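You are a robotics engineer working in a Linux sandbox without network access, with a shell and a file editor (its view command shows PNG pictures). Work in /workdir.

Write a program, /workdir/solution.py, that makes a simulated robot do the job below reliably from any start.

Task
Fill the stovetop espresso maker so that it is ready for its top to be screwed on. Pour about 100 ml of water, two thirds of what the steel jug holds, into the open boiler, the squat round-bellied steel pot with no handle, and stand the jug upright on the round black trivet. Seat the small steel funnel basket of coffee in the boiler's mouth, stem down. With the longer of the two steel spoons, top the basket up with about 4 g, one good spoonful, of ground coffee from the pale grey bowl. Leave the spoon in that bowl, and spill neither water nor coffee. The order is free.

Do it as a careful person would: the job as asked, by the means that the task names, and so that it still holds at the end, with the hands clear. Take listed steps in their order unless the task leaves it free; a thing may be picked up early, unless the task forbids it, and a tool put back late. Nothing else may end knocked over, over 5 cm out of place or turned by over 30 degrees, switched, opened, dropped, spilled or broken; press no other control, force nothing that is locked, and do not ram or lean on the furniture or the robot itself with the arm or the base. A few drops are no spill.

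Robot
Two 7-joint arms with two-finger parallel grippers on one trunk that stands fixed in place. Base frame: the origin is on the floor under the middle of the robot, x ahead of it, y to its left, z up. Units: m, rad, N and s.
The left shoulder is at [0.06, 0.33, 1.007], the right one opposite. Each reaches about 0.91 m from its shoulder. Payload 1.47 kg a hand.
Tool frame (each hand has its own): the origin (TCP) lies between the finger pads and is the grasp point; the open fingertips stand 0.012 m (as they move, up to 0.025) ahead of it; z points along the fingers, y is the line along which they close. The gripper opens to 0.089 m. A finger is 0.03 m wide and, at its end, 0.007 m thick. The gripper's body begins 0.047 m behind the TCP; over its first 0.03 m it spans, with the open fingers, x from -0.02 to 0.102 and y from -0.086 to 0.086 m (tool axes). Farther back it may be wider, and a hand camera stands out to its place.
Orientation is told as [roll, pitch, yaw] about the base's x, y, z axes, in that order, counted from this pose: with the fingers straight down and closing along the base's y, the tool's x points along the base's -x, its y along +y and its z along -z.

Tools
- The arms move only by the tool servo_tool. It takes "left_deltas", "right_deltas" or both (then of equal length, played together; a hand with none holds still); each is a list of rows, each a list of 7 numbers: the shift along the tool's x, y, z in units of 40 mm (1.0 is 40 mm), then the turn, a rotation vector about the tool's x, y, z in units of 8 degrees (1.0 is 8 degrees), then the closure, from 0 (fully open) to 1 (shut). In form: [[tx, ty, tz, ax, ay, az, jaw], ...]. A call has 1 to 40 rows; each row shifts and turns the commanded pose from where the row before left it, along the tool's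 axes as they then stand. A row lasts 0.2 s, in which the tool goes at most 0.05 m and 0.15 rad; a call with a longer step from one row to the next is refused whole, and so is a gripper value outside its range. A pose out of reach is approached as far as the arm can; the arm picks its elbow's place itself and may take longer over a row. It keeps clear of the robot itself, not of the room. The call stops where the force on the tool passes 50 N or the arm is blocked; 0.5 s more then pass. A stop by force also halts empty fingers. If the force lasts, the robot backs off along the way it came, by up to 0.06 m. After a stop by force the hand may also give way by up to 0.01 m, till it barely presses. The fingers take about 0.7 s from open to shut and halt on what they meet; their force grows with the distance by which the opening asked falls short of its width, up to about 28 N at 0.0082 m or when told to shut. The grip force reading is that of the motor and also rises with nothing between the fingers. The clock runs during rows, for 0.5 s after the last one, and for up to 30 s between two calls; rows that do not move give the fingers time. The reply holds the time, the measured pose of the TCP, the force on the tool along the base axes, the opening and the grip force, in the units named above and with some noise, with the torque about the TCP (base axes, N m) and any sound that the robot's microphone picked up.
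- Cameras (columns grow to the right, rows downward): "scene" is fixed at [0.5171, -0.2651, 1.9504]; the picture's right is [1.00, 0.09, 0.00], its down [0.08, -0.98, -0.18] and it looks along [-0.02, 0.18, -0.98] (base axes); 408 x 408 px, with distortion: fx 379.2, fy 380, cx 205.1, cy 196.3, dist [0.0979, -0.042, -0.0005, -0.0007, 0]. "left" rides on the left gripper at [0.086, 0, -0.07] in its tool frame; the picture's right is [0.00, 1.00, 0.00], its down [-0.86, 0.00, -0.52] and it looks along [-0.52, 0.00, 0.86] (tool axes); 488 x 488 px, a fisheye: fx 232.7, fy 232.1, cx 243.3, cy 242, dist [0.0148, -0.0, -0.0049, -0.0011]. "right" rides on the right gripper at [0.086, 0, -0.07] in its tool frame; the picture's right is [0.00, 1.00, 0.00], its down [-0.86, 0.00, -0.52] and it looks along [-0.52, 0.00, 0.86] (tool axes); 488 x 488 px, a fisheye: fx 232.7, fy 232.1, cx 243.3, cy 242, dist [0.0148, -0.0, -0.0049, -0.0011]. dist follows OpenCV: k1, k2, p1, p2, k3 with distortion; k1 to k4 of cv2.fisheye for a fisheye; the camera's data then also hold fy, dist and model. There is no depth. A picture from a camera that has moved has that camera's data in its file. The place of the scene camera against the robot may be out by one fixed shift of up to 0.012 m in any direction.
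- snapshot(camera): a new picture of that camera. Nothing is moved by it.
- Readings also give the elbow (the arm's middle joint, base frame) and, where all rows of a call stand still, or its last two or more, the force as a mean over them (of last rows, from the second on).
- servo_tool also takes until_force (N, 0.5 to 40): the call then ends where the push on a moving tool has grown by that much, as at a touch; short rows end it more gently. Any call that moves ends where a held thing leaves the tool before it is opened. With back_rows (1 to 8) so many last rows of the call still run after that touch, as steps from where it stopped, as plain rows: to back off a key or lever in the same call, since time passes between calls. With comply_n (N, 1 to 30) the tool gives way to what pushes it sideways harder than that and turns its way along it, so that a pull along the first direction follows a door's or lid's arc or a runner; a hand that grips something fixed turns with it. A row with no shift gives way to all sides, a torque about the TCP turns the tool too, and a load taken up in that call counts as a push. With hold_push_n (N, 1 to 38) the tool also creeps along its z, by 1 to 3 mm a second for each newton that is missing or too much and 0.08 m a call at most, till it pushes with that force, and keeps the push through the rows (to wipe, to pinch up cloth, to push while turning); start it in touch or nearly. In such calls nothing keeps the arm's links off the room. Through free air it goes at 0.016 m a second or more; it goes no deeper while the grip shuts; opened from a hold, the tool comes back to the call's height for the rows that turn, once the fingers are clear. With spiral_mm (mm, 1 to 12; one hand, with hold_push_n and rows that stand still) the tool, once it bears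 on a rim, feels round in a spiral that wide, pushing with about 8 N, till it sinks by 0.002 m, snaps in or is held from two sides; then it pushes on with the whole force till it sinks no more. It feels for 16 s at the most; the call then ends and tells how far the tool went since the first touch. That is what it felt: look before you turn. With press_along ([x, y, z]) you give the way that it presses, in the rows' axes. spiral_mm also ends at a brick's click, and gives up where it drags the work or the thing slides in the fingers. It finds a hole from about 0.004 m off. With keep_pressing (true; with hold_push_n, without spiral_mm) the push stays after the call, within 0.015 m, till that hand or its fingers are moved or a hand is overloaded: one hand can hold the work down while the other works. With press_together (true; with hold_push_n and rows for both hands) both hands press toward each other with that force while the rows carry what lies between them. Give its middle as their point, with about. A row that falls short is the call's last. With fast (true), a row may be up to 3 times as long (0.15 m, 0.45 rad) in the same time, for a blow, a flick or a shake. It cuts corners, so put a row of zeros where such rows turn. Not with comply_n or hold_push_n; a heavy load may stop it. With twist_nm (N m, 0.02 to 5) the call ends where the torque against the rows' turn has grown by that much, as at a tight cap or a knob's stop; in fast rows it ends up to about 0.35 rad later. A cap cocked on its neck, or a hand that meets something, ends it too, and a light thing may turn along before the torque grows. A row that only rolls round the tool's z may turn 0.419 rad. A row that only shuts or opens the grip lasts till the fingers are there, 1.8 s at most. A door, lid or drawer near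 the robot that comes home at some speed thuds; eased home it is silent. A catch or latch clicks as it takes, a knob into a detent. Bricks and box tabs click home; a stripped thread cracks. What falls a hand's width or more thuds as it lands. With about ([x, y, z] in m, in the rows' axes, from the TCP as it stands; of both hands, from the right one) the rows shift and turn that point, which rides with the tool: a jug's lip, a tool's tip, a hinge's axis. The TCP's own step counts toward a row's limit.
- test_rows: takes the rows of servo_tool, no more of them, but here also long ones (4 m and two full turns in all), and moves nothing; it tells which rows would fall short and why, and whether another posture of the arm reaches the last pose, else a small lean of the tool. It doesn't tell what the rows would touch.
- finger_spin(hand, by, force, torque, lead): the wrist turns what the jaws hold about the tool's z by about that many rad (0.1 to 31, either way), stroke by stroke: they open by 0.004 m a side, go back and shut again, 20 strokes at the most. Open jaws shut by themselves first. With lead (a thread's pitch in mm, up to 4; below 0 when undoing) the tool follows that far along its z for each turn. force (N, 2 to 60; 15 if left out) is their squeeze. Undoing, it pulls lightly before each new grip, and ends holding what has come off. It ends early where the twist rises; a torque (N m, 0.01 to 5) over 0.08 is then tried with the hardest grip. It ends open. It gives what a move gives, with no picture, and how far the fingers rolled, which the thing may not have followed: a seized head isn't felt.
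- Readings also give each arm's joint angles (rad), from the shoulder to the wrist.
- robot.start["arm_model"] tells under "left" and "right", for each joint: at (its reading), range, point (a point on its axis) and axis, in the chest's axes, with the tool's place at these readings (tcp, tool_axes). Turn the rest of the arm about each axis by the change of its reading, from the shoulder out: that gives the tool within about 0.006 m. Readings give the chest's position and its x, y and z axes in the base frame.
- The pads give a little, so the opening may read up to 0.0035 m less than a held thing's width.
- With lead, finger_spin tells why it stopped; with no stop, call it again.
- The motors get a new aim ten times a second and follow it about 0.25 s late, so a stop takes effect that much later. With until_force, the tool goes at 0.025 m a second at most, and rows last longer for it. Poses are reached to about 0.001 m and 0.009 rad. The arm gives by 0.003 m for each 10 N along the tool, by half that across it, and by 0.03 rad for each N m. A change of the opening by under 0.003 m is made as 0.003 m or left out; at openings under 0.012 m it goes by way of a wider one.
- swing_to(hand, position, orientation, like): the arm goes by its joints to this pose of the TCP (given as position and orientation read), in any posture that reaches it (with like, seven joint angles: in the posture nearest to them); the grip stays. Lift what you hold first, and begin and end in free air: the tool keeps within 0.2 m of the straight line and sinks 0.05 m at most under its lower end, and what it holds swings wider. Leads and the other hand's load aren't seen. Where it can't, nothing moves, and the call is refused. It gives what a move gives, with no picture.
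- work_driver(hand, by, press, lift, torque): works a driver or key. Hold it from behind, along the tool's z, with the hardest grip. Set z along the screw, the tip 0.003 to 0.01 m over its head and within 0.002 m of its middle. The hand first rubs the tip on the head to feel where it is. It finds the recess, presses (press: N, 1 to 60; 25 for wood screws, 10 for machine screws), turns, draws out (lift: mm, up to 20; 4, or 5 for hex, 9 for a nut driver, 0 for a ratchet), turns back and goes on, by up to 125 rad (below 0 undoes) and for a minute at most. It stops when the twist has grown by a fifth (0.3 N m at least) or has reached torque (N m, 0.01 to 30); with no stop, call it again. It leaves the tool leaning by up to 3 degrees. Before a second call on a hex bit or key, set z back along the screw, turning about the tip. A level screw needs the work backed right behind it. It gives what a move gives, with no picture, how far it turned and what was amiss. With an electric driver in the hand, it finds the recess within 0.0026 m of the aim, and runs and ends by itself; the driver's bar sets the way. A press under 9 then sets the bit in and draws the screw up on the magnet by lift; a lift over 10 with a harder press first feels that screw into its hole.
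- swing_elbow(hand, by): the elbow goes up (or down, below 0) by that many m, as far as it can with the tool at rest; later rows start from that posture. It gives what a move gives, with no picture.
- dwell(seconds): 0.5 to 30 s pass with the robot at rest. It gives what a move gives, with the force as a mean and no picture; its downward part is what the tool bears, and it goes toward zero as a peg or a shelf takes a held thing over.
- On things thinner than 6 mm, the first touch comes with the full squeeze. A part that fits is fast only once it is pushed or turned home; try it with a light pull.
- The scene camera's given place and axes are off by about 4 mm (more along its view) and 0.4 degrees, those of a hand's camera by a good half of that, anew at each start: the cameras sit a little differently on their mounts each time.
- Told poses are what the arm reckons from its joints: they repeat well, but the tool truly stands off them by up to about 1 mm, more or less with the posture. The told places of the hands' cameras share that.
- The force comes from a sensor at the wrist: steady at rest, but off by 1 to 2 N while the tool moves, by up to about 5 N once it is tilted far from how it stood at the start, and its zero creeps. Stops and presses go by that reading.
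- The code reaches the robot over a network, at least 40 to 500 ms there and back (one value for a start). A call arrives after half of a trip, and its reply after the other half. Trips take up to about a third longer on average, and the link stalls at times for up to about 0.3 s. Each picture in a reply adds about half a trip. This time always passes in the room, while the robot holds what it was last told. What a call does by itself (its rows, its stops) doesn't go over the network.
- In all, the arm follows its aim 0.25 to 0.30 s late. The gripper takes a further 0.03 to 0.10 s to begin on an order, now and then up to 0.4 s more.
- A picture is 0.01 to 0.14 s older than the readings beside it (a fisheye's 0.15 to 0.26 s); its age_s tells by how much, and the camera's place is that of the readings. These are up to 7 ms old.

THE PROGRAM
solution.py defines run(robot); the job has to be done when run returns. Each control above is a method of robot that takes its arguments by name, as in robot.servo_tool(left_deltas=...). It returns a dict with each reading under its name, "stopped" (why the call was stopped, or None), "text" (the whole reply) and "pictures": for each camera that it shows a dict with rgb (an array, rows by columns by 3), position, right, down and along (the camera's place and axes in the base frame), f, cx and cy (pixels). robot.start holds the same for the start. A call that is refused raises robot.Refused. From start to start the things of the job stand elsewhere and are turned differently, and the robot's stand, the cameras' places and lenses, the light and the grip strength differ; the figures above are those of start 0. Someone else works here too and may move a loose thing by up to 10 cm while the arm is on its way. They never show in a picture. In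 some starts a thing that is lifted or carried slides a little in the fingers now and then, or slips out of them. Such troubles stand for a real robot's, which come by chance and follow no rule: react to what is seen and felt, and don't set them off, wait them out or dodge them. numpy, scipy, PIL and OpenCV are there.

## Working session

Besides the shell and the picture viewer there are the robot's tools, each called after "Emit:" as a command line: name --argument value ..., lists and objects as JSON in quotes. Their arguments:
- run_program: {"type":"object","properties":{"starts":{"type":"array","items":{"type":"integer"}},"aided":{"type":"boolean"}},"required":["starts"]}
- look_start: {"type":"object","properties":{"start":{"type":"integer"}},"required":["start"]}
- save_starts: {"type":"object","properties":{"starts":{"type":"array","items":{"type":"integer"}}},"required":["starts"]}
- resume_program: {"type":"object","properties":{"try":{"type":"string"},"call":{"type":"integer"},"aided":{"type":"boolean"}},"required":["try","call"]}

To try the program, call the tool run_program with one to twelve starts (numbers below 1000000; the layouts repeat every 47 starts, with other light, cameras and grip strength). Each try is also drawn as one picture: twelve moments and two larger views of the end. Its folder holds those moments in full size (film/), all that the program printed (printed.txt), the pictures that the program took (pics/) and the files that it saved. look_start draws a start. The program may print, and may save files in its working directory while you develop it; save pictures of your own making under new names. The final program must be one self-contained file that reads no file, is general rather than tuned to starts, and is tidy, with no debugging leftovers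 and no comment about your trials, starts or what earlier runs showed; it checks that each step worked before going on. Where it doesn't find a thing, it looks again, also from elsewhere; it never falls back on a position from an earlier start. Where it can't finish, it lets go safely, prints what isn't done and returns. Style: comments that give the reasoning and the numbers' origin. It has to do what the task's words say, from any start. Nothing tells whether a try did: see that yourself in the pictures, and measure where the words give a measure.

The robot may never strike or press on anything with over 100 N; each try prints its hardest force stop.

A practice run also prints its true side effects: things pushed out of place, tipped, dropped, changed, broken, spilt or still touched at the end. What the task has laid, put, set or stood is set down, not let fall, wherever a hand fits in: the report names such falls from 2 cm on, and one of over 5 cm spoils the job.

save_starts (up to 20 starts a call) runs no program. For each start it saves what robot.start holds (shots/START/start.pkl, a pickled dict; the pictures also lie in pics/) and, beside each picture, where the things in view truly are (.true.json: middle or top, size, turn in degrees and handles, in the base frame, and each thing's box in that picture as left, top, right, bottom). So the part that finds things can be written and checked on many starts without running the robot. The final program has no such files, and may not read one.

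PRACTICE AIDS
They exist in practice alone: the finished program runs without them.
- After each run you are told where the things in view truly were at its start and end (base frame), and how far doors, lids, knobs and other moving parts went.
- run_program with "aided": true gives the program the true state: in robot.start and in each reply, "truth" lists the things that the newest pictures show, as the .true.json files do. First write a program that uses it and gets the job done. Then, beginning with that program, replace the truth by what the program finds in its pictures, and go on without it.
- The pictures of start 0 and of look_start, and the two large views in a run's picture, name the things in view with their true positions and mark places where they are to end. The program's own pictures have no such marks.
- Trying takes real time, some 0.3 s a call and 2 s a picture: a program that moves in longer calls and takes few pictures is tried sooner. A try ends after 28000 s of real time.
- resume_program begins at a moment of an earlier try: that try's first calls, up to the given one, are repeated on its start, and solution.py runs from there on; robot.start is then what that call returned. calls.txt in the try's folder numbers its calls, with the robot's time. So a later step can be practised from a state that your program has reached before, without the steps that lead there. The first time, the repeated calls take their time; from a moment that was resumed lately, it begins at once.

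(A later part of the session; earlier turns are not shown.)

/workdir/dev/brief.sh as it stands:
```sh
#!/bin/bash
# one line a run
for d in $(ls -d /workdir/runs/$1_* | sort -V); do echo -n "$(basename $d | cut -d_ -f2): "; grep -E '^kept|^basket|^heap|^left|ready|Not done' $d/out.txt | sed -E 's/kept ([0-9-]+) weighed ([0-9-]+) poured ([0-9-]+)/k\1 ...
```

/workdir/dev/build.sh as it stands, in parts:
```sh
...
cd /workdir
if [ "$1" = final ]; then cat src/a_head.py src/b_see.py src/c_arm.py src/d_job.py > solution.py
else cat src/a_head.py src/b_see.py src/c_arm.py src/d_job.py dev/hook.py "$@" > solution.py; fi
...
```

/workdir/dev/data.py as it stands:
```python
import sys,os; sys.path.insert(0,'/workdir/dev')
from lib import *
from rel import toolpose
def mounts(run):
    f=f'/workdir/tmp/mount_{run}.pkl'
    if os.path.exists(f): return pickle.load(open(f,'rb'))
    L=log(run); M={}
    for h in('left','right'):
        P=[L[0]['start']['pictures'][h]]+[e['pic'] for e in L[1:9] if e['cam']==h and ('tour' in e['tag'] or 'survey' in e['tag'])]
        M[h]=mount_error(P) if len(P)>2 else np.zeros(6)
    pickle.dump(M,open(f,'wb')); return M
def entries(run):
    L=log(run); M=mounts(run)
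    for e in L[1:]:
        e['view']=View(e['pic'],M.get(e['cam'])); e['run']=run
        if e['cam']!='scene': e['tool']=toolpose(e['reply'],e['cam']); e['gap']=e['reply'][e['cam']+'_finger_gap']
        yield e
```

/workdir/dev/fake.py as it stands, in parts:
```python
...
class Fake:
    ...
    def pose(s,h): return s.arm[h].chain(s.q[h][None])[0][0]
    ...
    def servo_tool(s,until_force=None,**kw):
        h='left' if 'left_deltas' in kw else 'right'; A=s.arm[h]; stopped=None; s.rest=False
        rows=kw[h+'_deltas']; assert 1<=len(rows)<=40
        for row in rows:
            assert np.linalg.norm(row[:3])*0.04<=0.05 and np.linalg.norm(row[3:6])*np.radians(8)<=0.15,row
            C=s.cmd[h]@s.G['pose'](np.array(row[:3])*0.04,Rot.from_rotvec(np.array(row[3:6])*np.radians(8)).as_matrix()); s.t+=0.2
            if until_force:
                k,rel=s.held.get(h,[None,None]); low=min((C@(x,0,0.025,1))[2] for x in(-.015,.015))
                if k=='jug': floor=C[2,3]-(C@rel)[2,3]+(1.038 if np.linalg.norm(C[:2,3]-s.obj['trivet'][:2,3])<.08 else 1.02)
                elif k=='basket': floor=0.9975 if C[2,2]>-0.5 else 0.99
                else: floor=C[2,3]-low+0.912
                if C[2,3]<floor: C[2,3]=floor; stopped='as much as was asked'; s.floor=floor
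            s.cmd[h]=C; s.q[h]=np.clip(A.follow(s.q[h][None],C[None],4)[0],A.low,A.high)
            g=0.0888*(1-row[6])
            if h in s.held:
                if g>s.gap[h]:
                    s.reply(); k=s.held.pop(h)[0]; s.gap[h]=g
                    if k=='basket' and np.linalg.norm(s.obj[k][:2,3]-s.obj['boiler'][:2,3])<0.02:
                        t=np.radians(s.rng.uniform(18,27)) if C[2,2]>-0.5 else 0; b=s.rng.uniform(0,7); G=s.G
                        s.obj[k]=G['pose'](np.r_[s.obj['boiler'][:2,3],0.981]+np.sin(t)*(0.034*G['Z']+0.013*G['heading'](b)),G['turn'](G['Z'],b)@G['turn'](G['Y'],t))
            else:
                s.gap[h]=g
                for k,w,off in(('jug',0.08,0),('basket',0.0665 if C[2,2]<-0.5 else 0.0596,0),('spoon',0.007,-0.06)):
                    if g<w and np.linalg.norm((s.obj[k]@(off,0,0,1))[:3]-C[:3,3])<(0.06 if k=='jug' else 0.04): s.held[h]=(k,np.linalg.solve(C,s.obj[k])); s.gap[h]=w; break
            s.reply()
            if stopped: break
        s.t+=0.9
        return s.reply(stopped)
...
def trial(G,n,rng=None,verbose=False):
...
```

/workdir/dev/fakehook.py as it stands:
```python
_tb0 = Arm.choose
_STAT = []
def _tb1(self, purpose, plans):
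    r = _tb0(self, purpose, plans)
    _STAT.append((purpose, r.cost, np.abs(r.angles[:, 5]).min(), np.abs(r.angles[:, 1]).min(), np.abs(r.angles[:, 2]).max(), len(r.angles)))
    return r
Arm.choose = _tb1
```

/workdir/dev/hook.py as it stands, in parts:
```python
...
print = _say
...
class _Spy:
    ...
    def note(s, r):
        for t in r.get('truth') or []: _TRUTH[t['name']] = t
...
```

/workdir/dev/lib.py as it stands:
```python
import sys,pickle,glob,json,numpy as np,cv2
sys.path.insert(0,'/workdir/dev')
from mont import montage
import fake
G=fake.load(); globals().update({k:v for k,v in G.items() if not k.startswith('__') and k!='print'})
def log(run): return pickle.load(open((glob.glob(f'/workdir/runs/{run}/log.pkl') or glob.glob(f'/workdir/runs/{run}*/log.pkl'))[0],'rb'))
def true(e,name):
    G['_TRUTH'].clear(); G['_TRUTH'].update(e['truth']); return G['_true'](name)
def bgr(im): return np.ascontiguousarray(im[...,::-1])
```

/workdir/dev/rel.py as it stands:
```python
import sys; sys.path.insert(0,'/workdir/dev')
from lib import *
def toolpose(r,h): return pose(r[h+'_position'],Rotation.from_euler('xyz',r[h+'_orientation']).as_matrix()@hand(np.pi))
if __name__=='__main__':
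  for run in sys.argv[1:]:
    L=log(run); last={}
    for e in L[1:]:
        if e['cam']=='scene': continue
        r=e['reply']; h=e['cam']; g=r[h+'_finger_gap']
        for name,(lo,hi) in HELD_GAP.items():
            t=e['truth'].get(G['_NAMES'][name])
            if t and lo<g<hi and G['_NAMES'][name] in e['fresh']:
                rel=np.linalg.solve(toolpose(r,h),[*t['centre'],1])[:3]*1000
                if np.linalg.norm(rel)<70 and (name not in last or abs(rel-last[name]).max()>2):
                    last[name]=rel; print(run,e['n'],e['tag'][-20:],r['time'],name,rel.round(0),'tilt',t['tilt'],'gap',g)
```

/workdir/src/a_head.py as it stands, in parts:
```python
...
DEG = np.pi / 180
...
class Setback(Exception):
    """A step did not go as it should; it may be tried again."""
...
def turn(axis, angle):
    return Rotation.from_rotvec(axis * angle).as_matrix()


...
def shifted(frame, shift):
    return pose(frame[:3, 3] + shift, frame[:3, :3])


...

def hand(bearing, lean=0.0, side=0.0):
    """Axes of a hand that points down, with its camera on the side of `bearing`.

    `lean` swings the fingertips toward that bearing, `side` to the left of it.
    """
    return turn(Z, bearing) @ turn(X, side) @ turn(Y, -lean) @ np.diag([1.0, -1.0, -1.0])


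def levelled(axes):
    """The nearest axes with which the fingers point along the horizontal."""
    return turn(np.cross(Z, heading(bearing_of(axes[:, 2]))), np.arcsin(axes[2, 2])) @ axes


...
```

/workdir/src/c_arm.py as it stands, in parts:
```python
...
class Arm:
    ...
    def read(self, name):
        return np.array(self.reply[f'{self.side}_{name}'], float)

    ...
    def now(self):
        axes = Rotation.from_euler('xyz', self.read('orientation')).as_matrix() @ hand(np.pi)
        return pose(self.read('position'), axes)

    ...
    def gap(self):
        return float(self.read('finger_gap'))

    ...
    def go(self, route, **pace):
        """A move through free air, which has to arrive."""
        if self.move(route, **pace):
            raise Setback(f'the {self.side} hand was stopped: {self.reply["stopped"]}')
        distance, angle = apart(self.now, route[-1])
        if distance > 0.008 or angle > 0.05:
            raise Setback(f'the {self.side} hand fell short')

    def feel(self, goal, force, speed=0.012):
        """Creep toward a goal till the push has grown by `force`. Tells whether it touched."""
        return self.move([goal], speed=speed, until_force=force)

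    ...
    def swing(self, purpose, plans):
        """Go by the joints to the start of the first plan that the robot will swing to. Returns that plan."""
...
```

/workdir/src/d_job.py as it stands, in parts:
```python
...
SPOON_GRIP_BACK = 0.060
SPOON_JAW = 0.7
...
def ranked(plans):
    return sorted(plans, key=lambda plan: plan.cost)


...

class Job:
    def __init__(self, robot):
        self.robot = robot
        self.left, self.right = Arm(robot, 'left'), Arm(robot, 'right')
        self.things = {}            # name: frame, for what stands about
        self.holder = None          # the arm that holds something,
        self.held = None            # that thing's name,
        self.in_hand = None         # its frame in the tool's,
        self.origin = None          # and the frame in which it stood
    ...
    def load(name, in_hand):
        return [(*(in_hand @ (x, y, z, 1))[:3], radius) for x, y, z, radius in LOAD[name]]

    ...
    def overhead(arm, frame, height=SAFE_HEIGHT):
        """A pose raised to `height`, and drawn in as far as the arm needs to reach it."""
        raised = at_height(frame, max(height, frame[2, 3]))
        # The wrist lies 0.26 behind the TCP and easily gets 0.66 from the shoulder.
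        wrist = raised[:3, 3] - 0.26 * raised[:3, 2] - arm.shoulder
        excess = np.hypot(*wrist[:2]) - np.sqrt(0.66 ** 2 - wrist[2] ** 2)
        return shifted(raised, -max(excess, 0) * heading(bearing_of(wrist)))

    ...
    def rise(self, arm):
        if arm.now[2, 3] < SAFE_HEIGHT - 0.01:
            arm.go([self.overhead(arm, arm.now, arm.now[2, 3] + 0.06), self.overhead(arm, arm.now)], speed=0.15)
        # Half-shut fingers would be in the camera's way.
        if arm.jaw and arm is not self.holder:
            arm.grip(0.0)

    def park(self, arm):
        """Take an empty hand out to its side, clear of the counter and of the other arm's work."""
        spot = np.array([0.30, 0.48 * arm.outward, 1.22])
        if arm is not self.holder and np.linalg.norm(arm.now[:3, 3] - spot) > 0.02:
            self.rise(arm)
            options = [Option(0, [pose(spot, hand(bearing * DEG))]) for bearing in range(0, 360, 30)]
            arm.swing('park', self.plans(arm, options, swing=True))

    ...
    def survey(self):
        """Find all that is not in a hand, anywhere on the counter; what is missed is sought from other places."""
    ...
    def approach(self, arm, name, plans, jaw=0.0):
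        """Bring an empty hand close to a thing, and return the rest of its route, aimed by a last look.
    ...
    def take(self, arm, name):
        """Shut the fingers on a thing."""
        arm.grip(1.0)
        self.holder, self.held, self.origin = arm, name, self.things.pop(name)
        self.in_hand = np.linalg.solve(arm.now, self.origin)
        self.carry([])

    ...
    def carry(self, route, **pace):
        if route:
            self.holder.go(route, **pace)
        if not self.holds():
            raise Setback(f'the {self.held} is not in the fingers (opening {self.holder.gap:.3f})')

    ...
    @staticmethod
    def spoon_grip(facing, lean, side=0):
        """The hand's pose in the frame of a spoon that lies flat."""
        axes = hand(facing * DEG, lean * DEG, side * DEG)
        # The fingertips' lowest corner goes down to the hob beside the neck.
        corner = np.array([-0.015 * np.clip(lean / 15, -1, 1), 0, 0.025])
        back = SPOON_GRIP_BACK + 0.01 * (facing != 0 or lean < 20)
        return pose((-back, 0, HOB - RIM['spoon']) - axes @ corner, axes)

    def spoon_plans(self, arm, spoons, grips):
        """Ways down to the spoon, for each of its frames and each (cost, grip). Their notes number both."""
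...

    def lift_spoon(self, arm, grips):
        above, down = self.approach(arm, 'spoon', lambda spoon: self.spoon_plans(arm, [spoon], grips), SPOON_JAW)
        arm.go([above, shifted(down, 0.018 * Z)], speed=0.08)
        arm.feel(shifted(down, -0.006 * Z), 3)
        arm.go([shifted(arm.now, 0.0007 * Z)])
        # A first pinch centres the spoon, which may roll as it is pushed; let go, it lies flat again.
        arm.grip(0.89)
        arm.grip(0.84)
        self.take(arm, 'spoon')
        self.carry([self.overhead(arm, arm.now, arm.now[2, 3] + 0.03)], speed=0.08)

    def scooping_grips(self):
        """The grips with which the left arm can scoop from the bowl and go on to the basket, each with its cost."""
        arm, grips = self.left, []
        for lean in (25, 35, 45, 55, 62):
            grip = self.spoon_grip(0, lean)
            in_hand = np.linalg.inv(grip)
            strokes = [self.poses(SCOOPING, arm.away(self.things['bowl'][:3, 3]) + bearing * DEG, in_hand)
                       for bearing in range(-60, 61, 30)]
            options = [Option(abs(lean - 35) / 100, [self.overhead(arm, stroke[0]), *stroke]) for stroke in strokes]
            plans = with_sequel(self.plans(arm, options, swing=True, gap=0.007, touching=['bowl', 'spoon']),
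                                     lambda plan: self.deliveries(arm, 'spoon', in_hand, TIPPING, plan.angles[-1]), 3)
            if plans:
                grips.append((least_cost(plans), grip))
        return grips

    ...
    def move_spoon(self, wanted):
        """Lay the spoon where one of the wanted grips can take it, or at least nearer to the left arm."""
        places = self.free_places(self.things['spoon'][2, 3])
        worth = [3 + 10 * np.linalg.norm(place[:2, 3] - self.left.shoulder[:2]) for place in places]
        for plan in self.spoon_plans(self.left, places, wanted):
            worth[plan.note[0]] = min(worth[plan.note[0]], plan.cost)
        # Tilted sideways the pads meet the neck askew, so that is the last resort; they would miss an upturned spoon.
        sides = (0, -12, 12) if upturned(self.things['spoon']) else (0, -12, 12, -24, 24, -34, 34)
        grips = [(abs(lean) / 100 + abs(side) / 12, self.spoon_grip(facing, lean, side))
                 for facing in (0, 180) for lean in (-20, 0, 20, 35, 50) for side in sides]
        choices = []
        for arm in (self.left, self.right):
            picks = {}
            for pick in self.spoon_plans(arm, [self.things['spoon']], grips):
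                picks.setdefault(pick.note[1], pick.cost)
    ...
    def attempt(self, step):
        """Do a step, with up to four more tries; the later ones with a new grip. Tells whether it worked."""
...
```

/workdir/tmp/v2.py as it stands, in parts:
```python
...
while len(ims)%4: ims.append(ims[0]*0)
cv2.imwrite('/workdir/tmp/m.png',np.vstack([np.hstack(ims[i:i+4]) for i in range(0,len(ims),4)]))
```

```bash
cd /workdir; dev/brief.sh 063 | cut -c1-200; grep -c REJECTED runs/063_*/out.txt | tr '\n' ' '; echo; grep -n -E "spoon|Setback" runs/063_start37/out.txt | cut -c1-150 | head -30
```

```text
start18: k76w68p74 k52w100p98 b27.6(0.67) b1.0(0.7) h0.0 h1.0 h0.0 L0.41 OK 
start19: k76w93p78 k55w112p97 b27.6(0.63) b0.6(0.71) h0.0 h0.99 h0.0 L0.39 OK 
start29: k81w51p66 k47w78p93 b23.5(0.66) b0.2(0.71) h0.0 h0.94 h0.0 L0.33 OK 
start31: k82w65p68 k52w109p98 b25.2(0.66) b0.1(0.71) h0.0 h1.0 h0.0 L0.43 OK 
      1    [209 t=340.0] stopped: stopped in row 4 (right hand): the held thing left the tool; the commanded pose is now the measured one
      1 Setback: the right hand was stopped: stopped in row 4 (right hand): the held thing left the tool; the commanded pose is now the me
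start32: k90w72p60 k54w111p96 b26.5(0.7) b0.5(0.7) h0.0 h1.0 h0.35 L0.35 OK 
      1    [209 t=323.4] stopped: stopped in row 5 (right hand): the held thing left the tool; the commanded pose is now the measured one
      1 Setback: the right hand was stopped: stopped in row 5 (right hand): the held thing left the tool; the commanded pose is now the me
start33: k83w67p67 k48w121p106 b26.4(0.71) b0.2(0.71) h0.0 h1.0 h0.0 L0.42 OK 
      1 Setback: the spoon is not in the fingers (opening 0.000).
start34: k79w80p71 k48w109p102 b27.7(0.67) b0.5(0.7) h0.0 h1.0 h0.0 L0.38 OK 
start35: k79w78p71 k49w115p101 b19.3(0.64) b0.8(0.71) h0.0 h1.0 h0.05 L0.37 OK 
start36: k85w62p65 k52w91p98 b24.7(0.64) b0.3(0.7) h0.0 h1.0 h0.0 L0.4 OK 
      1    [256 t=394.5] stopped: stopped in row 4 (left hand): the held thing left the tool; the commanded pose is now the measured one
      1 Setback: the left hand was stopped: stopped in row 4 (left hand): the held thing left the tool; the commanded pose is now the meas
start37: k81w76p69 k51w97p99 b25.0(0.66) b0.4(0.7) Not done: top up the coffee; leave the spoon in the bowl. 
      1 Setback: the left arm has no way to take the spoon.
      2 Setback: the spoon is not in the fingers (opening 0.002).
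      2 Setback: the spoon is not in the fingers (opening 0.000).
start38: k81w88p73 k54w101p96 b24.7(0.66) b0.1(0.71) h0.0 h0.72 h0.06 L0.38 OK 
start39: k79w76p71 k52w107p98 b24.7(0.65) b0.8(0.7) h0.0 h1.0 h0.0 L0.31 OK 
runs/063_start18/out.txt:0 runs/063_start19/out.txt:0 runs/063_start29/out.txt:0 runs/063_start31/out.txt:0 runs/063_start32/out.txt:0 runs/063_start33/out.txt:0 runs/063_start34/out.txt:0 runs/063_start35/out.txt:0 runs/063_start36/out.txt:0 runs/063_start37/out.txt:0 runs/063_start38/out.txt:0 runs/063_start39/out.txt:0 
6:  find 22 _run_module_as_main/survey/tour spoon err 0.2,0.0 1.3d [0.46, 0.3, 0.26]
65:   plan take the spoon: cost 1.66 q [-0.   0.5  0.6  1.3  0.2  0.8 -0.8] -> [ 0.2  1.1  0.5  0.8  0.1  0.7 -0.9]
66:  find 197 take_spoon/lift_spoon/approach spoon err -1.8,-2.5 0.4d moved 3.2 [0.54, 0.46, 0.27]
67:  find 199 take_spoon/lift_spoon/approach spoon err -1.6,-3.0 0.1d moved 0.6 [0.58, 0.5, 0.26]
68:  find 201 take_spoon/lift_spoon/approach spoon err -1.6,-1.4 -0.5d moved 73.3 [0.5, 0.28, 0.27]
69:Setback: the left arm has no way to take the spoon.
74:  find 223 recover/survey/tour spoon err -0.3,0.1 0.8d [0.55, 0.47, 0.29]
77:   plan take the spoon: cost 4.05 q [ 0.7  0.7 -0.5  1.1  0.9  0.6 -1.3] -> [ 0.5  1.2 -0.3  0.8  1.   0.4 -1.4]
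78:  find 228 move_spoon/lift_spoon/approach spoon err -0.6,-1.3 0.4d moved 1.4 [0.61, 0.54, 0.29]
79:  find 230 move_spoon/lift_spoon/approach spoon err -0.6,-1.5 0.1d moved 0.2 [0.58, 0.51, 0.26]
80:  find 232 move_spoon/lift_spoon/approach spoon err -1.1,-1.0 -0.1d moved 0.7 [0.62, 0.54, 0.36]
81:Setback: the spoon is not in the fingers (opening 0.002).
86:  find 260 recover/survey/tour spoon err -2.7,-0.6 0.5d [0.47, 0.3, 0.22]
87:  find 260 recover/survey/tour spoon err 17.3,6.8 12.7d [0.34, 0.27, 0.26]
90:   plan take the spoon: cost 5.26 q [ 0.3  0.5  0.1  1.2  0.2  0.6 -1.2] -> [ 0.4  1.1  0.1  0.7  0.2  0.5 -1.2]
91:  find 265 move_spoon/lift_spoon/approach spoon err -5.0,-2.0 -1.3d moved 2.6 [0.58, 0.5, 0.31]
92:  find 267 move_spoon/lift_spoon/approach spoon err -4.8,-1.5 -0.8d moved 0.5 [0.58, 0.5, 0.49]
93:  find 269 move_spoon/lift_spoon/approach spoon err -4.1,-1.4 -0.4d moved 0.7 [0.54, 0.46, 0.36]
94:Setback: the spoon is not in the fingers (opening 0.002).
99:  find 297 recover/survey/tour spoon err -1.7,0.5 1.4d [0.45, 0.29, 0.27]
100:  find 297 recover/survey/tour spoon err 12.6,1.7 9.4d [0.34, 0.26, 0.26]
103:   plan take the spoon: cost 4.34 q [0.3 0.4 0.1 1.3 0.2 0.8 1.6] -> [0.3 1.1 0.1 0.8 0.2 0.7 1.6]
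104:  find 302 move_spoon/lift_spoon/approach spoon err -1.5,-0.3 -0.3d moved 0.8 [0.6, 0.52, 0.25]
105:  find 304 move_spoon/lift_spoon/approach spoon err -2.0,-0.9 -0.5d moved 0.8 [0.58, 0.5, 0.29]
106:  find 306 move_spoon/lift_spoon/approach spoon err -2.0,-0.2 -0.4d moved 0.6 [0.54, 0.46, 0.28]
107:Setback: the spoon is not in the fingers (opening 0.000).
112:  find 336 recover/survey/tour spoon err 0.8,-0.2 1.8d [0.44, 0.44, 0.3]
113:  find 336 recover/survey/tour spoon err 14.8,2.5 10.1d [0.35, 0.27, 0.27]
116:   plan take the spoon: cost 5.29 q [-0.   0.5  0.5  1.3 -0.1  0.8  1.9] -> [ 0.2  1.1  0.4  0.7 -0.3  0.7  1.9]
117:  find 341 move_spoon/lift_spoon/approach spoon err 0.7,-1.3 1.1d moved 1.1 [0.54, 0.46, 0.33]
```

```bash
cd /workdir; cat > tmp/c.py <<'P'
import sys,os; sys.path.insert(0,'/workdir/dev')
from data import *
for d in sorted(glob.glob('/workdir/runs/0[56][3469]_start*')):
    run=os.path.basename(d)
    if not os.path.exists(d+'/log.pkl'): continue
    L=log(run); out=open(d+'/out.txt').read().split('\n')
    for e in L[1:]:
        if 'move_spoon/lift_spoon' in e['tag'] and e['reply'][e['cam']+'_finger_gap']<0.04:
            T=true(e,'spoon'); P=toolpose(e['reply'],e['cam']); side=np.arcsin(P[2,1])/DEG
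            k=[i for i,l in enumerate(out) if f"find {e['n']} " in l][0]
            print(run,e['n'],e['cam'],'side %.0f'%side,'lean %.0f'%(np.arcsin(P[2,0])/DEG),'neck',(T@(-0.06,0,0,1))[:2].round(2),'|',out[k+1][:75])
P
python -W ignore tmp/c.py; sed -n 228,240p runs/063_start37/calls.txt | tr '\n' ';'
```

```text
054_start10 184 right side 0 lean 35 neck [ 0.83 -0.12] | [191 t=339] lift_spoon (25s real)
054_start25 184 right side -0 lean 50 neck [ 0.82 -0.1 ] | [191 t=315] lift_spoon (23s real)
054_start8 184 left side 0 lean 35 neck [0.77 0.1 ] | Setback: the spoon is not in the fingers (opening 0.000).
054_start8 212 left side -0 lean 20 neck [0.77 0.1 ] | [219 t=374] lift_spoon (30s real)
054_start9 225 right side -0 lean -0 neck [ 0.69 -0.09] | [232 t=427] lift_spoon (22s real)
056_start18 180 right side -12 lean 48 neck [ 0.83 -0.07] | [187 t=310] lift_spoon (26s real)
056_start19 161 right side -0 lean 20 neck [ 0.73 -0.15] | [168 t=307] lift_spoon (36s real)
056_start20 180 right side -0 lean 20 neck [ 0.72 -0.1 ] | [187 t=327] lift_spoon (32s real)
056_start23 161 right side -0 lean -0 neck [0.64 0.02] | [168 t=293] lift_spoon (29s real)
056_start27 161 left side -0 lean 50 neck [ 0.8  -0.09] | [168 t=305] lift_spoon (35s real)
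056_start28 191 right side -0 lean 20 neck [ 0.79 -0.13] | [198 t=321] lift_spoon (34s real)
059_start20 31 right side 0 lean 20 neck [ 0.72 -0.1 ] | [38 t=57] lift_spoon (20s real)
059_start24 31 left side 12 lean 34 neck [ 0.81 -0.09] | Setback: the left arm has no way to take the spoon.
059_start24 62 right side -12 lean 34 neck [ 0.81 -0.09] | [69 t=115] lift_spoon (32s real)
059_start28 31 right side -0 lean 20 neck [ 0.79 -0.13] | [38 t=52] lift_spoon (21s real)
063_start18 201 left side 0 lean 50 neck [ 0.83 -0.07] | [208 t=335] lift_spoon (43s real)
063_start19 180 right side -0 lean 20 neck [ 0.73 -0.15] | [187 t=333] lift_spoon (38s real)
063_start29 201 right side -24 lean 32 neck [ 0.84 -0.08] | [208 t=351] lift_spoon (37s real)
063_start31 202 right side 0 lean -20 neck [ 0.71 -0.12] |    [209 t=340.0] stopped: stopped in row 4 (right hand): the held thing lef
063_start31 242 left side -0 lean 35 neck [ 0.71 -0.12] | [249 t=412] lift_spoon (41s real)
063_start32 201 right side 0 lean 0 neck [ 0.64 -0.02] | [208 t=322] lift_spoon (36s real)
063_start32 242 right side -0 lean 0 neck [ 0.61 -0.05] | [249 t=387] lift_spoon (45s real)
063_start33 180 left side 0 lean 20 neck [0.74 0.19] | Setback: the spoon is not in the fingers (opening 0.000).
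063_start33 217 left side -0 lean 20 neck [0.74 0.19] | [224 t=342] lift_spoon (53s real)
063_start34 180 right side -0 lean 35 neck [ 0.76 -0.05] | [187 t=349] lift_spoon (37s real)
063_start35 203 left side 0 lean -20 neck [ 0.69 -0.02] | [210 t=333] lift_spoon (34s real)
063_start36 223 right side -0 lean 20 neck [ 0.77 -0.12] | [230 t=355] lift_spoon (38s real)
063_start37 232 left side -24 lean 44 neck [ 0.87 -0.03] | Setback: the spoon is not in the fingers (opening 0.002).
063_start37 269 left side -34 lean 28 neck [ 0.87 -0.03] | Setback: the spoon is not in the fingers (opening 0.002).
063_start37 306 right side -34 lean -17 neck [ 0.86 -0.03] | Setback: the spoon is not in the fingers (opening 0.000).
063_start37 345 right side -34 lean -17 neck [ 0.87 -0.03] | Setback: the spoon is not in the fingers (opening 0.000).
063_start39 180 right side 0 lean 35 neck [ 0.78 -0.06] | [187 t=290] lift_spoon (35s real)
228 458.9 s snapshot;229 462.0 s servo_tool;230 462.6 s snapshot;231 465.9 s servo_tool;232 466.4 s snapshot;233 469.7 s servo_tool;234 472.1 s servo_tool;235 473.4 s servo_tool;236 474.9 s servo_tool;237 476.7 s servo_tool;238 478.1 s servo_tool;239 479.9 s servo_tool;240 483.0 s servo_tool;
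```

```bash
cd /workdir; grep -n -E "spoon|Setback" runs/063_start33/out.txt | cut -c1-150 | sed -n 2,12p;  cat > tmp/c.py <<'P'
import sys,os; sys.path.insert(0,'/workdir/dev')
from data import *
ims=[]
for run,ns in (('063_start33',(180,217)),('063_start37',(232,269,306))):
    E=list(entries(run))
    for e in E:
        if e['n'] in ns:
            im=bgr(e['view'].rgb)[100:420,84:404].copy(); cv2.putText(im,f"{run} {e['n']}",(3,14),0,0.5,(0,255,255),1); ims.append(im)
    print([(e['n'],e['truth']['spoon']['centre'],e['truth']['spoon']['yaw'],e['truth']['spoon']['tilt']) for i,e in enumerate(E) if i and e['truth']['spoon']!=E[i-1]['truth']['spoon']][:9])
cv2.imwrite('/workdir/tmp/m.png',np.hstack(ims))
P
python -W ignore tmp/c.py
```

```text
58:   plan take the spoon: cost 0.34 q [ 0.4  0.3 -0.   1.3 -0.2  1.2  0.6] -> [ 0.3  0.6 -0.   1.3 -0.2  0.9  0.6]
59:  find 176 move_spoon/lift_spoon/approach spoon err 1.4,-3.0 -0.3d moved 2.2 [0.52, 0.44, 0.31]
60:  find 178 move_spoon/lift_spoon/approach spoon err 0.5,-1.4 0.3d moved 1.9 [0.57, 0.49, 0.36]
61:  find 180 move_spoon/lift_spoon/approach spoon err -57.1,68.7 131.9d moved 131.9 [0.3, 0.28, 0.23]
62:Setback: the spoon is not in the fingers (opening 0.000).
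67:  find 208 recover/survey/tour spoon err 1.5,-0.7 0.2d [0.51, 0.29, 0.29]
68:  find 208 recover/survey/tour spoon err 6.8,1.1 1.3d [0.33, 0.27, 0.26]
71:   plan take the spoon: cost 2.39 q [ 0.3  0.3 -0.   1.3 -0.2  1.2  0.5] -> [ 0.3  0.6 -0.   1.3 -0.2  0.9  0.6]
72:  find 213 move_spoon/lift_spoon/approach spoon err 1.5,-0.1 0.7d moved 0.6 [0.55, 0.47, 0.29]
73:  find 215 move_spoon/lift_spoon/approach spoon err 1.7,0.1 0.1d moved 0.3 [0.57, 0.49, 0.25]
74:  find 217 move_spoon/lift_spoon/approach spoon err 0.3,-0.4 0.1d moved 1.5 [0.61, 0.52, 0.27]
[(180, [0.747, 0.192, 0.921], -167.0, 17), (191, [0.746, 0.193, 0.921], -167.0, 17), (237, [0.599, 0.066, 0.919], -73.0, 17), (249, [0.598, 0.066, 0.948], -71.0, 17), (250, [0.598, 0.066, 0.948], -71.0, 17), (251, [0.598, 0.066, 0.948], -71.0, 17), (255, [0.654, 0.322, 1.012], -13.0, 17), (258, [0.659, 0.32, 1.003], -13.0, 17), (259, [0.658, 0.32, 1.003], -13.0, 17)]
[(201, [0.869, -0.025, 0.921], -58.0, 14), (243, [0.866, -0.026, 0.921], -75.0, 17), (280, [0.86, -0.027, 0.921], -87.0, 17), (319, [0.866, -0.027, 0.921], -92.0, 14)]
```

View /workdir/tmp/m.png

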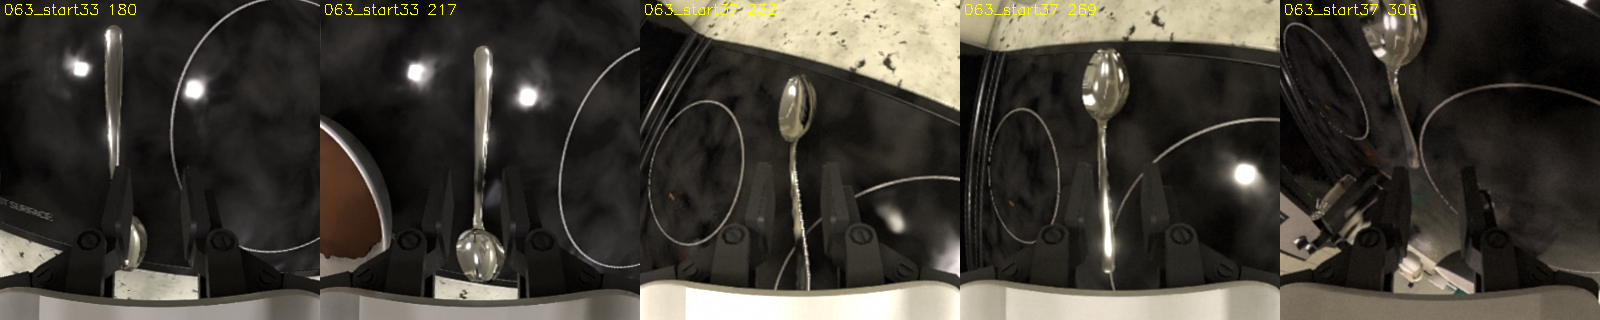

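```bash
cd /workdir; python - <<'P'
p='src/d_job.py'; s=open(p).read()
def rep(a,b,n=1):
    global s
    assert s.count(a)==n,(a,s.count(a))
    s=s.replace(a,b)
rep('''    def spoon_grip(facing, lean, side=0):
        """The hand's pose in the frame of a spoon that lies flat."""
        axes = hand(facing * DEG, lean * DEG, side * DEG)
''','''    def spoon_grip(facing, lean):
        """The hand's pose in the frame of a spoon that lies flat."""
        axes = hand(facing * DEG, lean * DEG)
''')
old=s[s.index("    def lift_spoon(self, arm, grips):"):s.index("    def scooping_grips(self):")]
rep(old,'''    def lift_spoon(self, arm, grips, skew=0):
        """Pinch the spoon's neck. With the hand set askew by some degrees, the pads turn the spoon into line."""
        wide = SPOON_JAW - abs(skew) / 175
        above, down = self.approach(arm, 'spoon', lambda spoon: self.spoon_plans(arm, [skewed(spoon, skew)], grips), wide)
        arm.go([above, shifted(down, 0.018 * Z)], speed=0.08)
        arm.feel(shifted(down, -0.006 * Z), 3)
        arm.go([shifted(arm.now, 0.0007 * Z)])
        # A first pinch centres the spoon, which may roll as it is pushed; let go, it lies flat again.
        for jaw in (*np.arange(wide, 0.8, 0.06)[1:], 0.89, 0.84):
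            arm.grip(jaw)
        self.things['spoon'] = skewed(self.things['spoon'], skew)
        self.take(arm, 'spoon')
        self.carry([self.overhead(arm, arm.now, arm.now[2, 3] + 0.03)], speed=0.08)

''')
old=s[s.index("        # Tilted sideways the pads"):s.index("        self.rise(arm)\n        plan = arm.swing('lay the spoon down'")]
rep(old,'''        grips = [(abs(lean) / 100, self.spoon_grip(facing, lean)) for facing in (0, 180) for lean in (-20, 0, 20, 35, 50, 62)]
        skews, choices = (0, -18, 18, -35, 35), []
        for arm in (self.left, self.right):
            picks = self.spoon_plans(arm, [skewed(self.things['spoon'], skew) for skew in skews], grips)
            # The best way for each grip; a skew makes it less sure.
            best = {}
            for pick in ranked(pick._replace(cost=pick.cost + abs(skews[pick.note[0]]) / 20) for pick in picks):
                best.setdefault(pick.note[1], pick)
            for index, pick in list(best.items())[:3]:
                grip = (pick.cost, grips[index][1])
                choices += [put._replace(cost=put.cost + worth[put.note[0]], note=(arm, places[put.note[0]], grip, skews[pick.note[0]]))
                            for put in self.spoon_plans(arm, places, [grip])]
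        if not choices:
            raise Setback('neither arm has a way to move the spoon')
        arm, place, grip, skew = ranked(choices)[0].note
        print('skew', skew)
        self.lift_spoon(arm, [grip], skew)
''')
rep('''class Job:''','''def skewed(spoon, degrees):
    """A spoon's frame after a turn about its neck."""
    return spoon @ pose(-SPOON_GRIP_BACK * X, turn(Z, degrees * DEG)) @ pose(SPOON_GRIP_BACK * X)


class Job:''')
open(p,'w').write(s)
p='src/a_head.py'; s=open(p).read()
old=s[s.index("def hand("):s.index("def levelled")]
rep(old,'''def hand(bearing, lean=0.0):
    """Axes of a hand that points down, with its camera on the side of `bearing` and its fingertips swung that way by `lean`."""
    return turn(Z, bearing) @ turn(Y, -lean) @ np.diag([1.0, -1.0, -1.0])


''')
open(p,'w').write(s)
p='dev/fake.py'; s=open(p).read()
rep("s.held[h]=(k,np.linalg.solve(C,s.obj[k])); s.gap[h]=w; break","""
                        if k=='spoon': s.obj[k]=min((s.G['skewed'](s.obj[k],a) for a in range(-40,41)),key=lambda P:abs(P[:3,0]@C[:3,1]))
                        s.held[h]=(k,np.linalg.solve(C,s.obj[k])); s.gap[h]=w; break""")
open(p,'w').write(s)
P
cat > tmp/far.py <<'P'
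import sys; sys.path.insert(0,'/workdir/dev')
import fake,pickle,numpy as np,time
G=fake.load(); k=int(sys.argv[1]); rng=np.random.default_rng(k)
for n in [i for i in range(40) if i!=11][k::2]:
    def mv(F):
        for t in range(200):
            P=F.obj['spoon'].copy(); P=G['skewed'](P,rng.uniform(-10,10)); P[:3,3]+=rng.uniform(.06,.1)*G['heading'](rng.uniform(-1.2,1.2))
            if all(np.linalg.norm(P[:2,3]+o*P[:2,0]-Q[:2,3]-o2*Q[:2,0])>r+r2+0.01 for j,Q in F.obj.items() if j!='spoon' for o,r,_ in G['BULK']['spoon'] for o2,r2,_ in G['BULK'][j]): F.obj['spoon']=P; F.neck=(P@(-.06,0,0,1))[:2].round(2),round(np.degrees(G['bearing_of'](P[:,0]))); return
        F.neck=None
    def _run(robot):
        job=G['Job'](robot); job.survey(); G['_say']('RESULT',job.attempt(job.take_spoon))
    G['_FAKE']=[mv]; G['_run']=_run
    F,out=fake.trial(G,n); print(n,F.neck,[l.split(' q ')[0].replace('   plan ','').replace(' the spoon: cost','') for l in out.split('\n') if l.startswith(('skew','RESULT','Setb','   plan')) or 'Error' in l],flush=True)
P
export OMP_NUM_THREADS=1; time (python -W ignore tmp/far.py 0 > tmp/f1.txt & python -W ignore tmp/far.py 1 > tmp/f2.txt; wait); cat tmp/f1.txt tmp/f2.txt | sort -n | sed "s/array//; s/'//g" | cut -c1-200
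```

```text
0 (([ 0.89, -0.12]), -28) [skew 18, take 2.23, lay the spoon down: cost 2.43, take 0.98, RESULT True]
1 (([ 0.78, -0.08]), -72) [take 1.39, RESULT True]
2 (([0.76, 0.03]), 60) [skew 0, take 0.51, lay the spoon down: cost 0.56, take 0.67, RESULT True]
3 (([0.77, 0.01]), -102) [skew 0, take 0.82, lay the spoon down: cost 0.72, take 0.63, RESULT True]
4 (([0.83, 0.08]), -31) [take 0.90, RESULT True]
5 (([ 0.88, -0.07]), -65) [Setback: neither arm has a way to move the spoon., Setback: neither arm has a way to move the spoon., Setback: neither arm has a way to move the spoon., Setback: neither arm
6 (([ 0.66, -0.14]), 28) [take 2.09, RESULT True]
7 (([ 0.77, -0.04]), 68) [skew 0, take 0.58, lay the spoon down: cost 0.61, take 0.75, RESULT True]
8 (([0.81, 0.06]), 158) [skew 18, take 3.81, lay the spoon down: cost 3.24, take 1.15, RESULT True]
9 (([ 0.77, -0.13]), 123) [skew 0, take 0.80, lay the spoon down: cost 0.73, take 0.70, RESULT True]
10 (([ 0.93, -0.11]), -5) [Setback: neither arm has a way to move the spoon., Setback: neither arm has a way to move the spoon., Setback: neither arm has a way to move the spoon., Setback: neither arm
12 (([ 0.71, -0.04]), -63) [take 0.63, RESULT True]
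13 (([ 0.69, -0.19]), 100) [skew 0, take 0.12, lay the spoon down: cost 0.13, take 0.96, RESULT True]
14 (([0.83, 0.03]), -2) [take 0.59, RESULT True]
15 (([ 0.82, -0.02]), -103) [skew -18, take 1.73, lay the spoon down: cost 1.64, take 0.54, RESULT True]
16 (([0.65, 0.09]), -12) [take 1.10, RESULT True]
17 (([0.76, 0.04]), -76) [take 0.46, RESULT True]
18 (([ 0.92, -0.06]), 152) [Setback: neither arm has a way to move the spoon., Setback: neither arm has a way to move the spoon., Setback: neither arm has a way to move the spoon., Setback: neither ar
19 (([ 0.82, -0.12]), -142) [skew 0, take 0.66, lay the spoon down: cost 0.58, take 0.69, RESULT True]
20 (([ 0.75, -0.04]), 40) [skew 0, take 0.40, lay the spoon down: cost 0.35, take 1.26, RESULT True]
21 (([ 0.82, -0.19]), -79) [skew 35, take 2.76, lay the spoon down: cost 2.52, take 1.23, RESULT True]
22 (([ 0.78, -0.12]), -9) [take 0.74, RESULT True]
23 (([ 0.72, -0.01]), 89) [skew 0, take 0.71, lay the spoon down: cost 0.64, take 0.68, RESULT True]
24 (([ 0.8 , -0.02]), 23) [take 2.47, RESULT True]
25 (([ 0.87, -0.01]), 160) [skew 18, take 4.79, lay the spoon down: cost 3.37, take 0.68, RESULT True]
26 (([ 0.72, -0.13]), -83) [take 1.04, RESULT True]
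27 (([ 0.87, -0.12]), 122) [skew 35, take 2.80, lay the spoon down: cost 2.90, take 1.03, RESULT True]
28 (([ 0.85, -0.07]), 12) [skew 0, take 0.74, lay the spoon down: cost 0.63, take 0.65, RESULT True]
29 (([ 0.91, -0.09]), 135) [Setback: neither arm has a way to move the spoon., Setback: neither arm has a way to move the spoon., Setback: neither arm has a way to move the spoon., Setback: neither ar
30 (([0.84, 0.07]), -64) [take 1.25, RESULT True]
31 (([ 0.77, -0.1 ]), 162) [skew 0, take 0.80, lay the spoon down: cost 0.85, take 0.62, RESULT True]
32 (([0.71, 0.03]), 172) [skew 0, take 0.35, lay the spoon down: cost 0.35, take 0.77, RESULT True]
33 (([0.8 , 0.19]), -176) [skew 0, take 1.30, lay the spoon down: cost 0.87, take 0.62, RESULT True]
34 (([ 0.84, -0.01]), 162) [skew 0, take 1.83, lay the spoon down: cost 1.31, take 0.91, RESULT True]
35 (([ 0.74, -0.1 ]), 96) [skew 0, take 1.31, lay the spoon down: cost 1.05, take 0.94, RESULT True]
36 (([ 0.82, -0.08]), 34) [skew 0, take 0.51, lay the spoon down: cost 0.59, take 1.82, RESULT True]
37 (([ 0.87, -0.06]), -65) [skew 18, take 6.35, lay the spoon down: cost 4.28, take 1.37, RESULT True]
38 (([0.65, 0.05]), -81) [take 0.67, RESULT True]
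39 (([ 0.81, -0.12]), -179) [skew 0, take 0.51, lay the spoon down: cost 0.51, take 0.76, RESULT True]
real	1m16.546s
user	2m13.709s
sys	0m0.505s
```

```bash
cd /workdir; ls; wc -l src/*.py; cat dev/build.sh; cat dev/brief.sh; cat dev/hook.py
```

```text
__pycache__
dev
pics
runs
shots
solution.py
src
start0
tmp
  112 src/a_head.py
  259 src/b_see.py
  175 src/c_arm.py
  948 src/d_job.py
 1494 total
#!/bin/bash
# usage: build.sh [extra dev files...]   ("final" builds without the hook)
cd /workdir
if [ "$1" = final ]; then cat src/a_head.py src/b_see.py src/c_arm.py src/d_job.py > solution.py
else cat src/a_head.py src/b_see.py src/c_arm.py src/d_job.py dev/hook.py "$@" > solution.py; fi
python -m py_compile solution.py
#!/bin/bash
# one line a run
for d in $(ls -d /workdir/runs/$1_* | sort -V); do echo -n "$(basename $d | cut -d_ -f2): "; grep -E '^kept|^basket|^heap|^left|ready|Not done' $d/out.txt | sed -E 's/kept ([0-9-]+) weighed ([0-9-]+) poured ([0-9-]+)/k\1w\2p\3/; s/basket ([0-9.]+) ([0-9.]+).*/b\2(\1)/; s/heap /h/; s/left /L/; s/The espresso.*/OK/' | tr '\n' ' '; echo; grep -E 'Setback|stopped|Error|refused|test_rows' $d/out.txt | cut -c1-130 | uniq -c | head -8; done

# ================= development hook (not part of the final program)
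import pickle as _pk, time as _tm, traceback as _tb
np.set_printoptions(precision=4, suppress=True, linewidth=170)
_NAMES = {'jug': 'steel milk jug', 'boiler': 'moka pot', 'basket': 'coffee funnel basket', 'bowl': 'cereal bowl', 'trivet': 'trivet', 'spoon': 'spoon'}
_TRUTH, _LOG, _T, _OUT = {}, [], [0.0], []
_print = print
def _say(*a):
    _OUT.append(' '.join(str(x) for x in a))
    if globals().get('_LOUD'): _print(*a)
print = _say
def _true(name):
    t = _TRUTH.get(_NAMES[name])
    if t is None: return None
    c = np.array(t.get('top', t.get('centre')), float); yaw = t['yaw'] * DEG
    if name == 'jug': return pose((*(c - 0.0185 * heading(yaw))[:2], c[2] + 0.055), turn(Z, yaw))
    if name == 'spoon': return pose((*(c + 0.065 * heading(yaw))[:2], RIM[name]), turn(Z, yaw))
    return pose((*c[:2], RIM[name]))
class _Spy:
    def __init__(s, robot):
        s.r = robot; s.start = robot.start; s.Refused = robot.Refused; s.last = robot.start; s.n = 0; s.note(robot.start)
        _LOG.append(dict(tag='start', start={k: v for k, v in robot.start.items()}))
    def note(s, r):
        for t in r.get('truth') or []: _TRUTH[t['name']] = t
    def __getattr__(s, name):
        def call(**kw):
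            try: r = getattr(s.r, name)(**kw)
            except s.Refused as e: s.n += 1; print(f'   [{s.n}] refused {name}:', str(e)[:150]); raise
            s.note(r); s.n += 1
            if name == 'test_rows':
                if 'every row is in reach' not in r: print(f'   [{s.n}] test_rows:', r['text'][:260].replace('\n', ' '))
                return r
            if name == 'snapshot':
                st = [f.name for f in _tb.extract_stack() if f.name not in ('call', 'g', 'view', 'run', '<module>', '_run', '_run_code', '_run_module_code', '_look', '_inspect', 'attempt')][-3:]
                _LOG.append(dict(tag='/'.join(st), n=s.n, cam=kw['camera'], pic=r['pictures'][kw['camera']], truth=dict(_TRUTH), fresh=[t['name'] for t in r.get('truth') or []],
                                 reply={k: v for k, v in s.last.items() if k not in ('pictures', 'truth', 'text')}))
            else:
                s.last = r; _T[0] = r['time']
                if r['stopped'] and 'as much as was asked' not in r['stopped']: print(f'   [{s.n} t={r["time"]}] stopped:', r['stopped'][:110])
            return r
        return call
def _trace(cls, names):
    for n in names:
        def wrapf(f, n=n):
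            def g(self, *a, **k):
                t = _tm.time(); r = f(self, *a, **k)
                _say(f'[{getattr(self.robot, "n", 0)} t={_T[0]:.0f}] {n} ({_tm.time() - t:.0f}s real)'); return r
            return g
        if hasattr(cls, n): setattr(cls, n, wrapf(getattr(cls, n)))
if not globals().get("_QUIET"): _trace(Job, ['survey', 'turn_jug', 'move_spoon', 'roll_spoon_over', 'lift_jug', 'pour', 'stand_jug', 'lodge_basket', 'straighten', 'seat_basket', 'lift_spoon', 'scoop', 'tip_in', 'leave_spoon', 'recover'])
_find, _insp = Job.find, Job.inspect
def _tfind(self, name, views, guess, reach):
    R = _find(self, name, views, guess, reach); F = R[0]; T = _true(name); s = ''
    if F is not None and T is not None:
        s = 'err %.1f,%.1f' % tuple((F - T)[:2, 3] * 1000) + (' %.1fd' % (wrap(bearing_of(F[:, 0]) - bearing_of(T[:, 0])) / DEG) if name in HEADED else '')
    if F is not None and reach < 0.2: s += ' moved %.1f' % (apart(F, guess)[0] * 1000)
    _LOG[-1].setdefault('found', {})[name] = (guess, F)
    _OUT.append(f'  find {self.robot.n} {_LOG[-1]["tag"]} {name} {"NONE" if F is None else s} {getattr(locate, "scores", [])[:3]}'); return R
def _inspect(self, **k):
    old = self.in_hand; _LOG[-1]['dummy'] = 0
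    try: return _insp(self, **k)
    finally:
        _LOG[-1]['in_hand'] = (self.held, old, self.in_hand); t = _TRUTH.get(_NAMES[self.held]); F = self.holder.now @ self.in_hand; s = ''
        if t and 'centre' in t:
            c = F @ {'jug': (0.0185, 0, -0.055, 1), 'basket': (0, 0, -0.031, 1), 'spoon': (-0.065, 0, -0.005, 1)}[self.held]
            s = f'err {((c[:3] - t["centre"]) @ self.holder.now[:3, :3] * 1000).round(1)} tilt {np.arccos(min(F[2, 2], 1)) / DEG:.1f}/{t["tilt"]}'
        d = apart(old, self.in_hand)
        _OUT.append(f'  inspect {self.robot.n} {_LOG[-1]["tag"]} {self.held} ({getattr(self, "score", 0):.2f}) change {d[0] * 1000:.1f}mm {d[1] / DEG:.1f}d gap {self.holder.gap} {s}')
Job.find, Job.inspect = _tfind, _inspect
_choose = Arm.choose
def _tchoose(self, purpose, plans):
    r = _choose(self, purpose, plans); k = [p is r for p in plans].index(True)
    if purpose not in ('park', 'look round'): _OUT.append(f'   plan {purpose}: cost {r.cost:.2f} ' + f'q {r.angles[0].round(1)} -> {r.angles[-1].round(1)}' + (f' REJECTED {k}' if k else ''))
    return r
Arm.choose = _tchoose
_run = run
def run(robot):
    spy = _Spy(robot)
    try: _run(spy)
    except Exception: _OUT.append(_tb.format_exc()); _print(_tb.format_exc().strip().split('\n')[-1][:150])
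    finally:
        if getattr(robot, 'fake', False) is not True: _pk.dump(_LOG, open('log.pkl', 'wb')); open('out.txt', 'w').write('\n'.join(_OUT))
```

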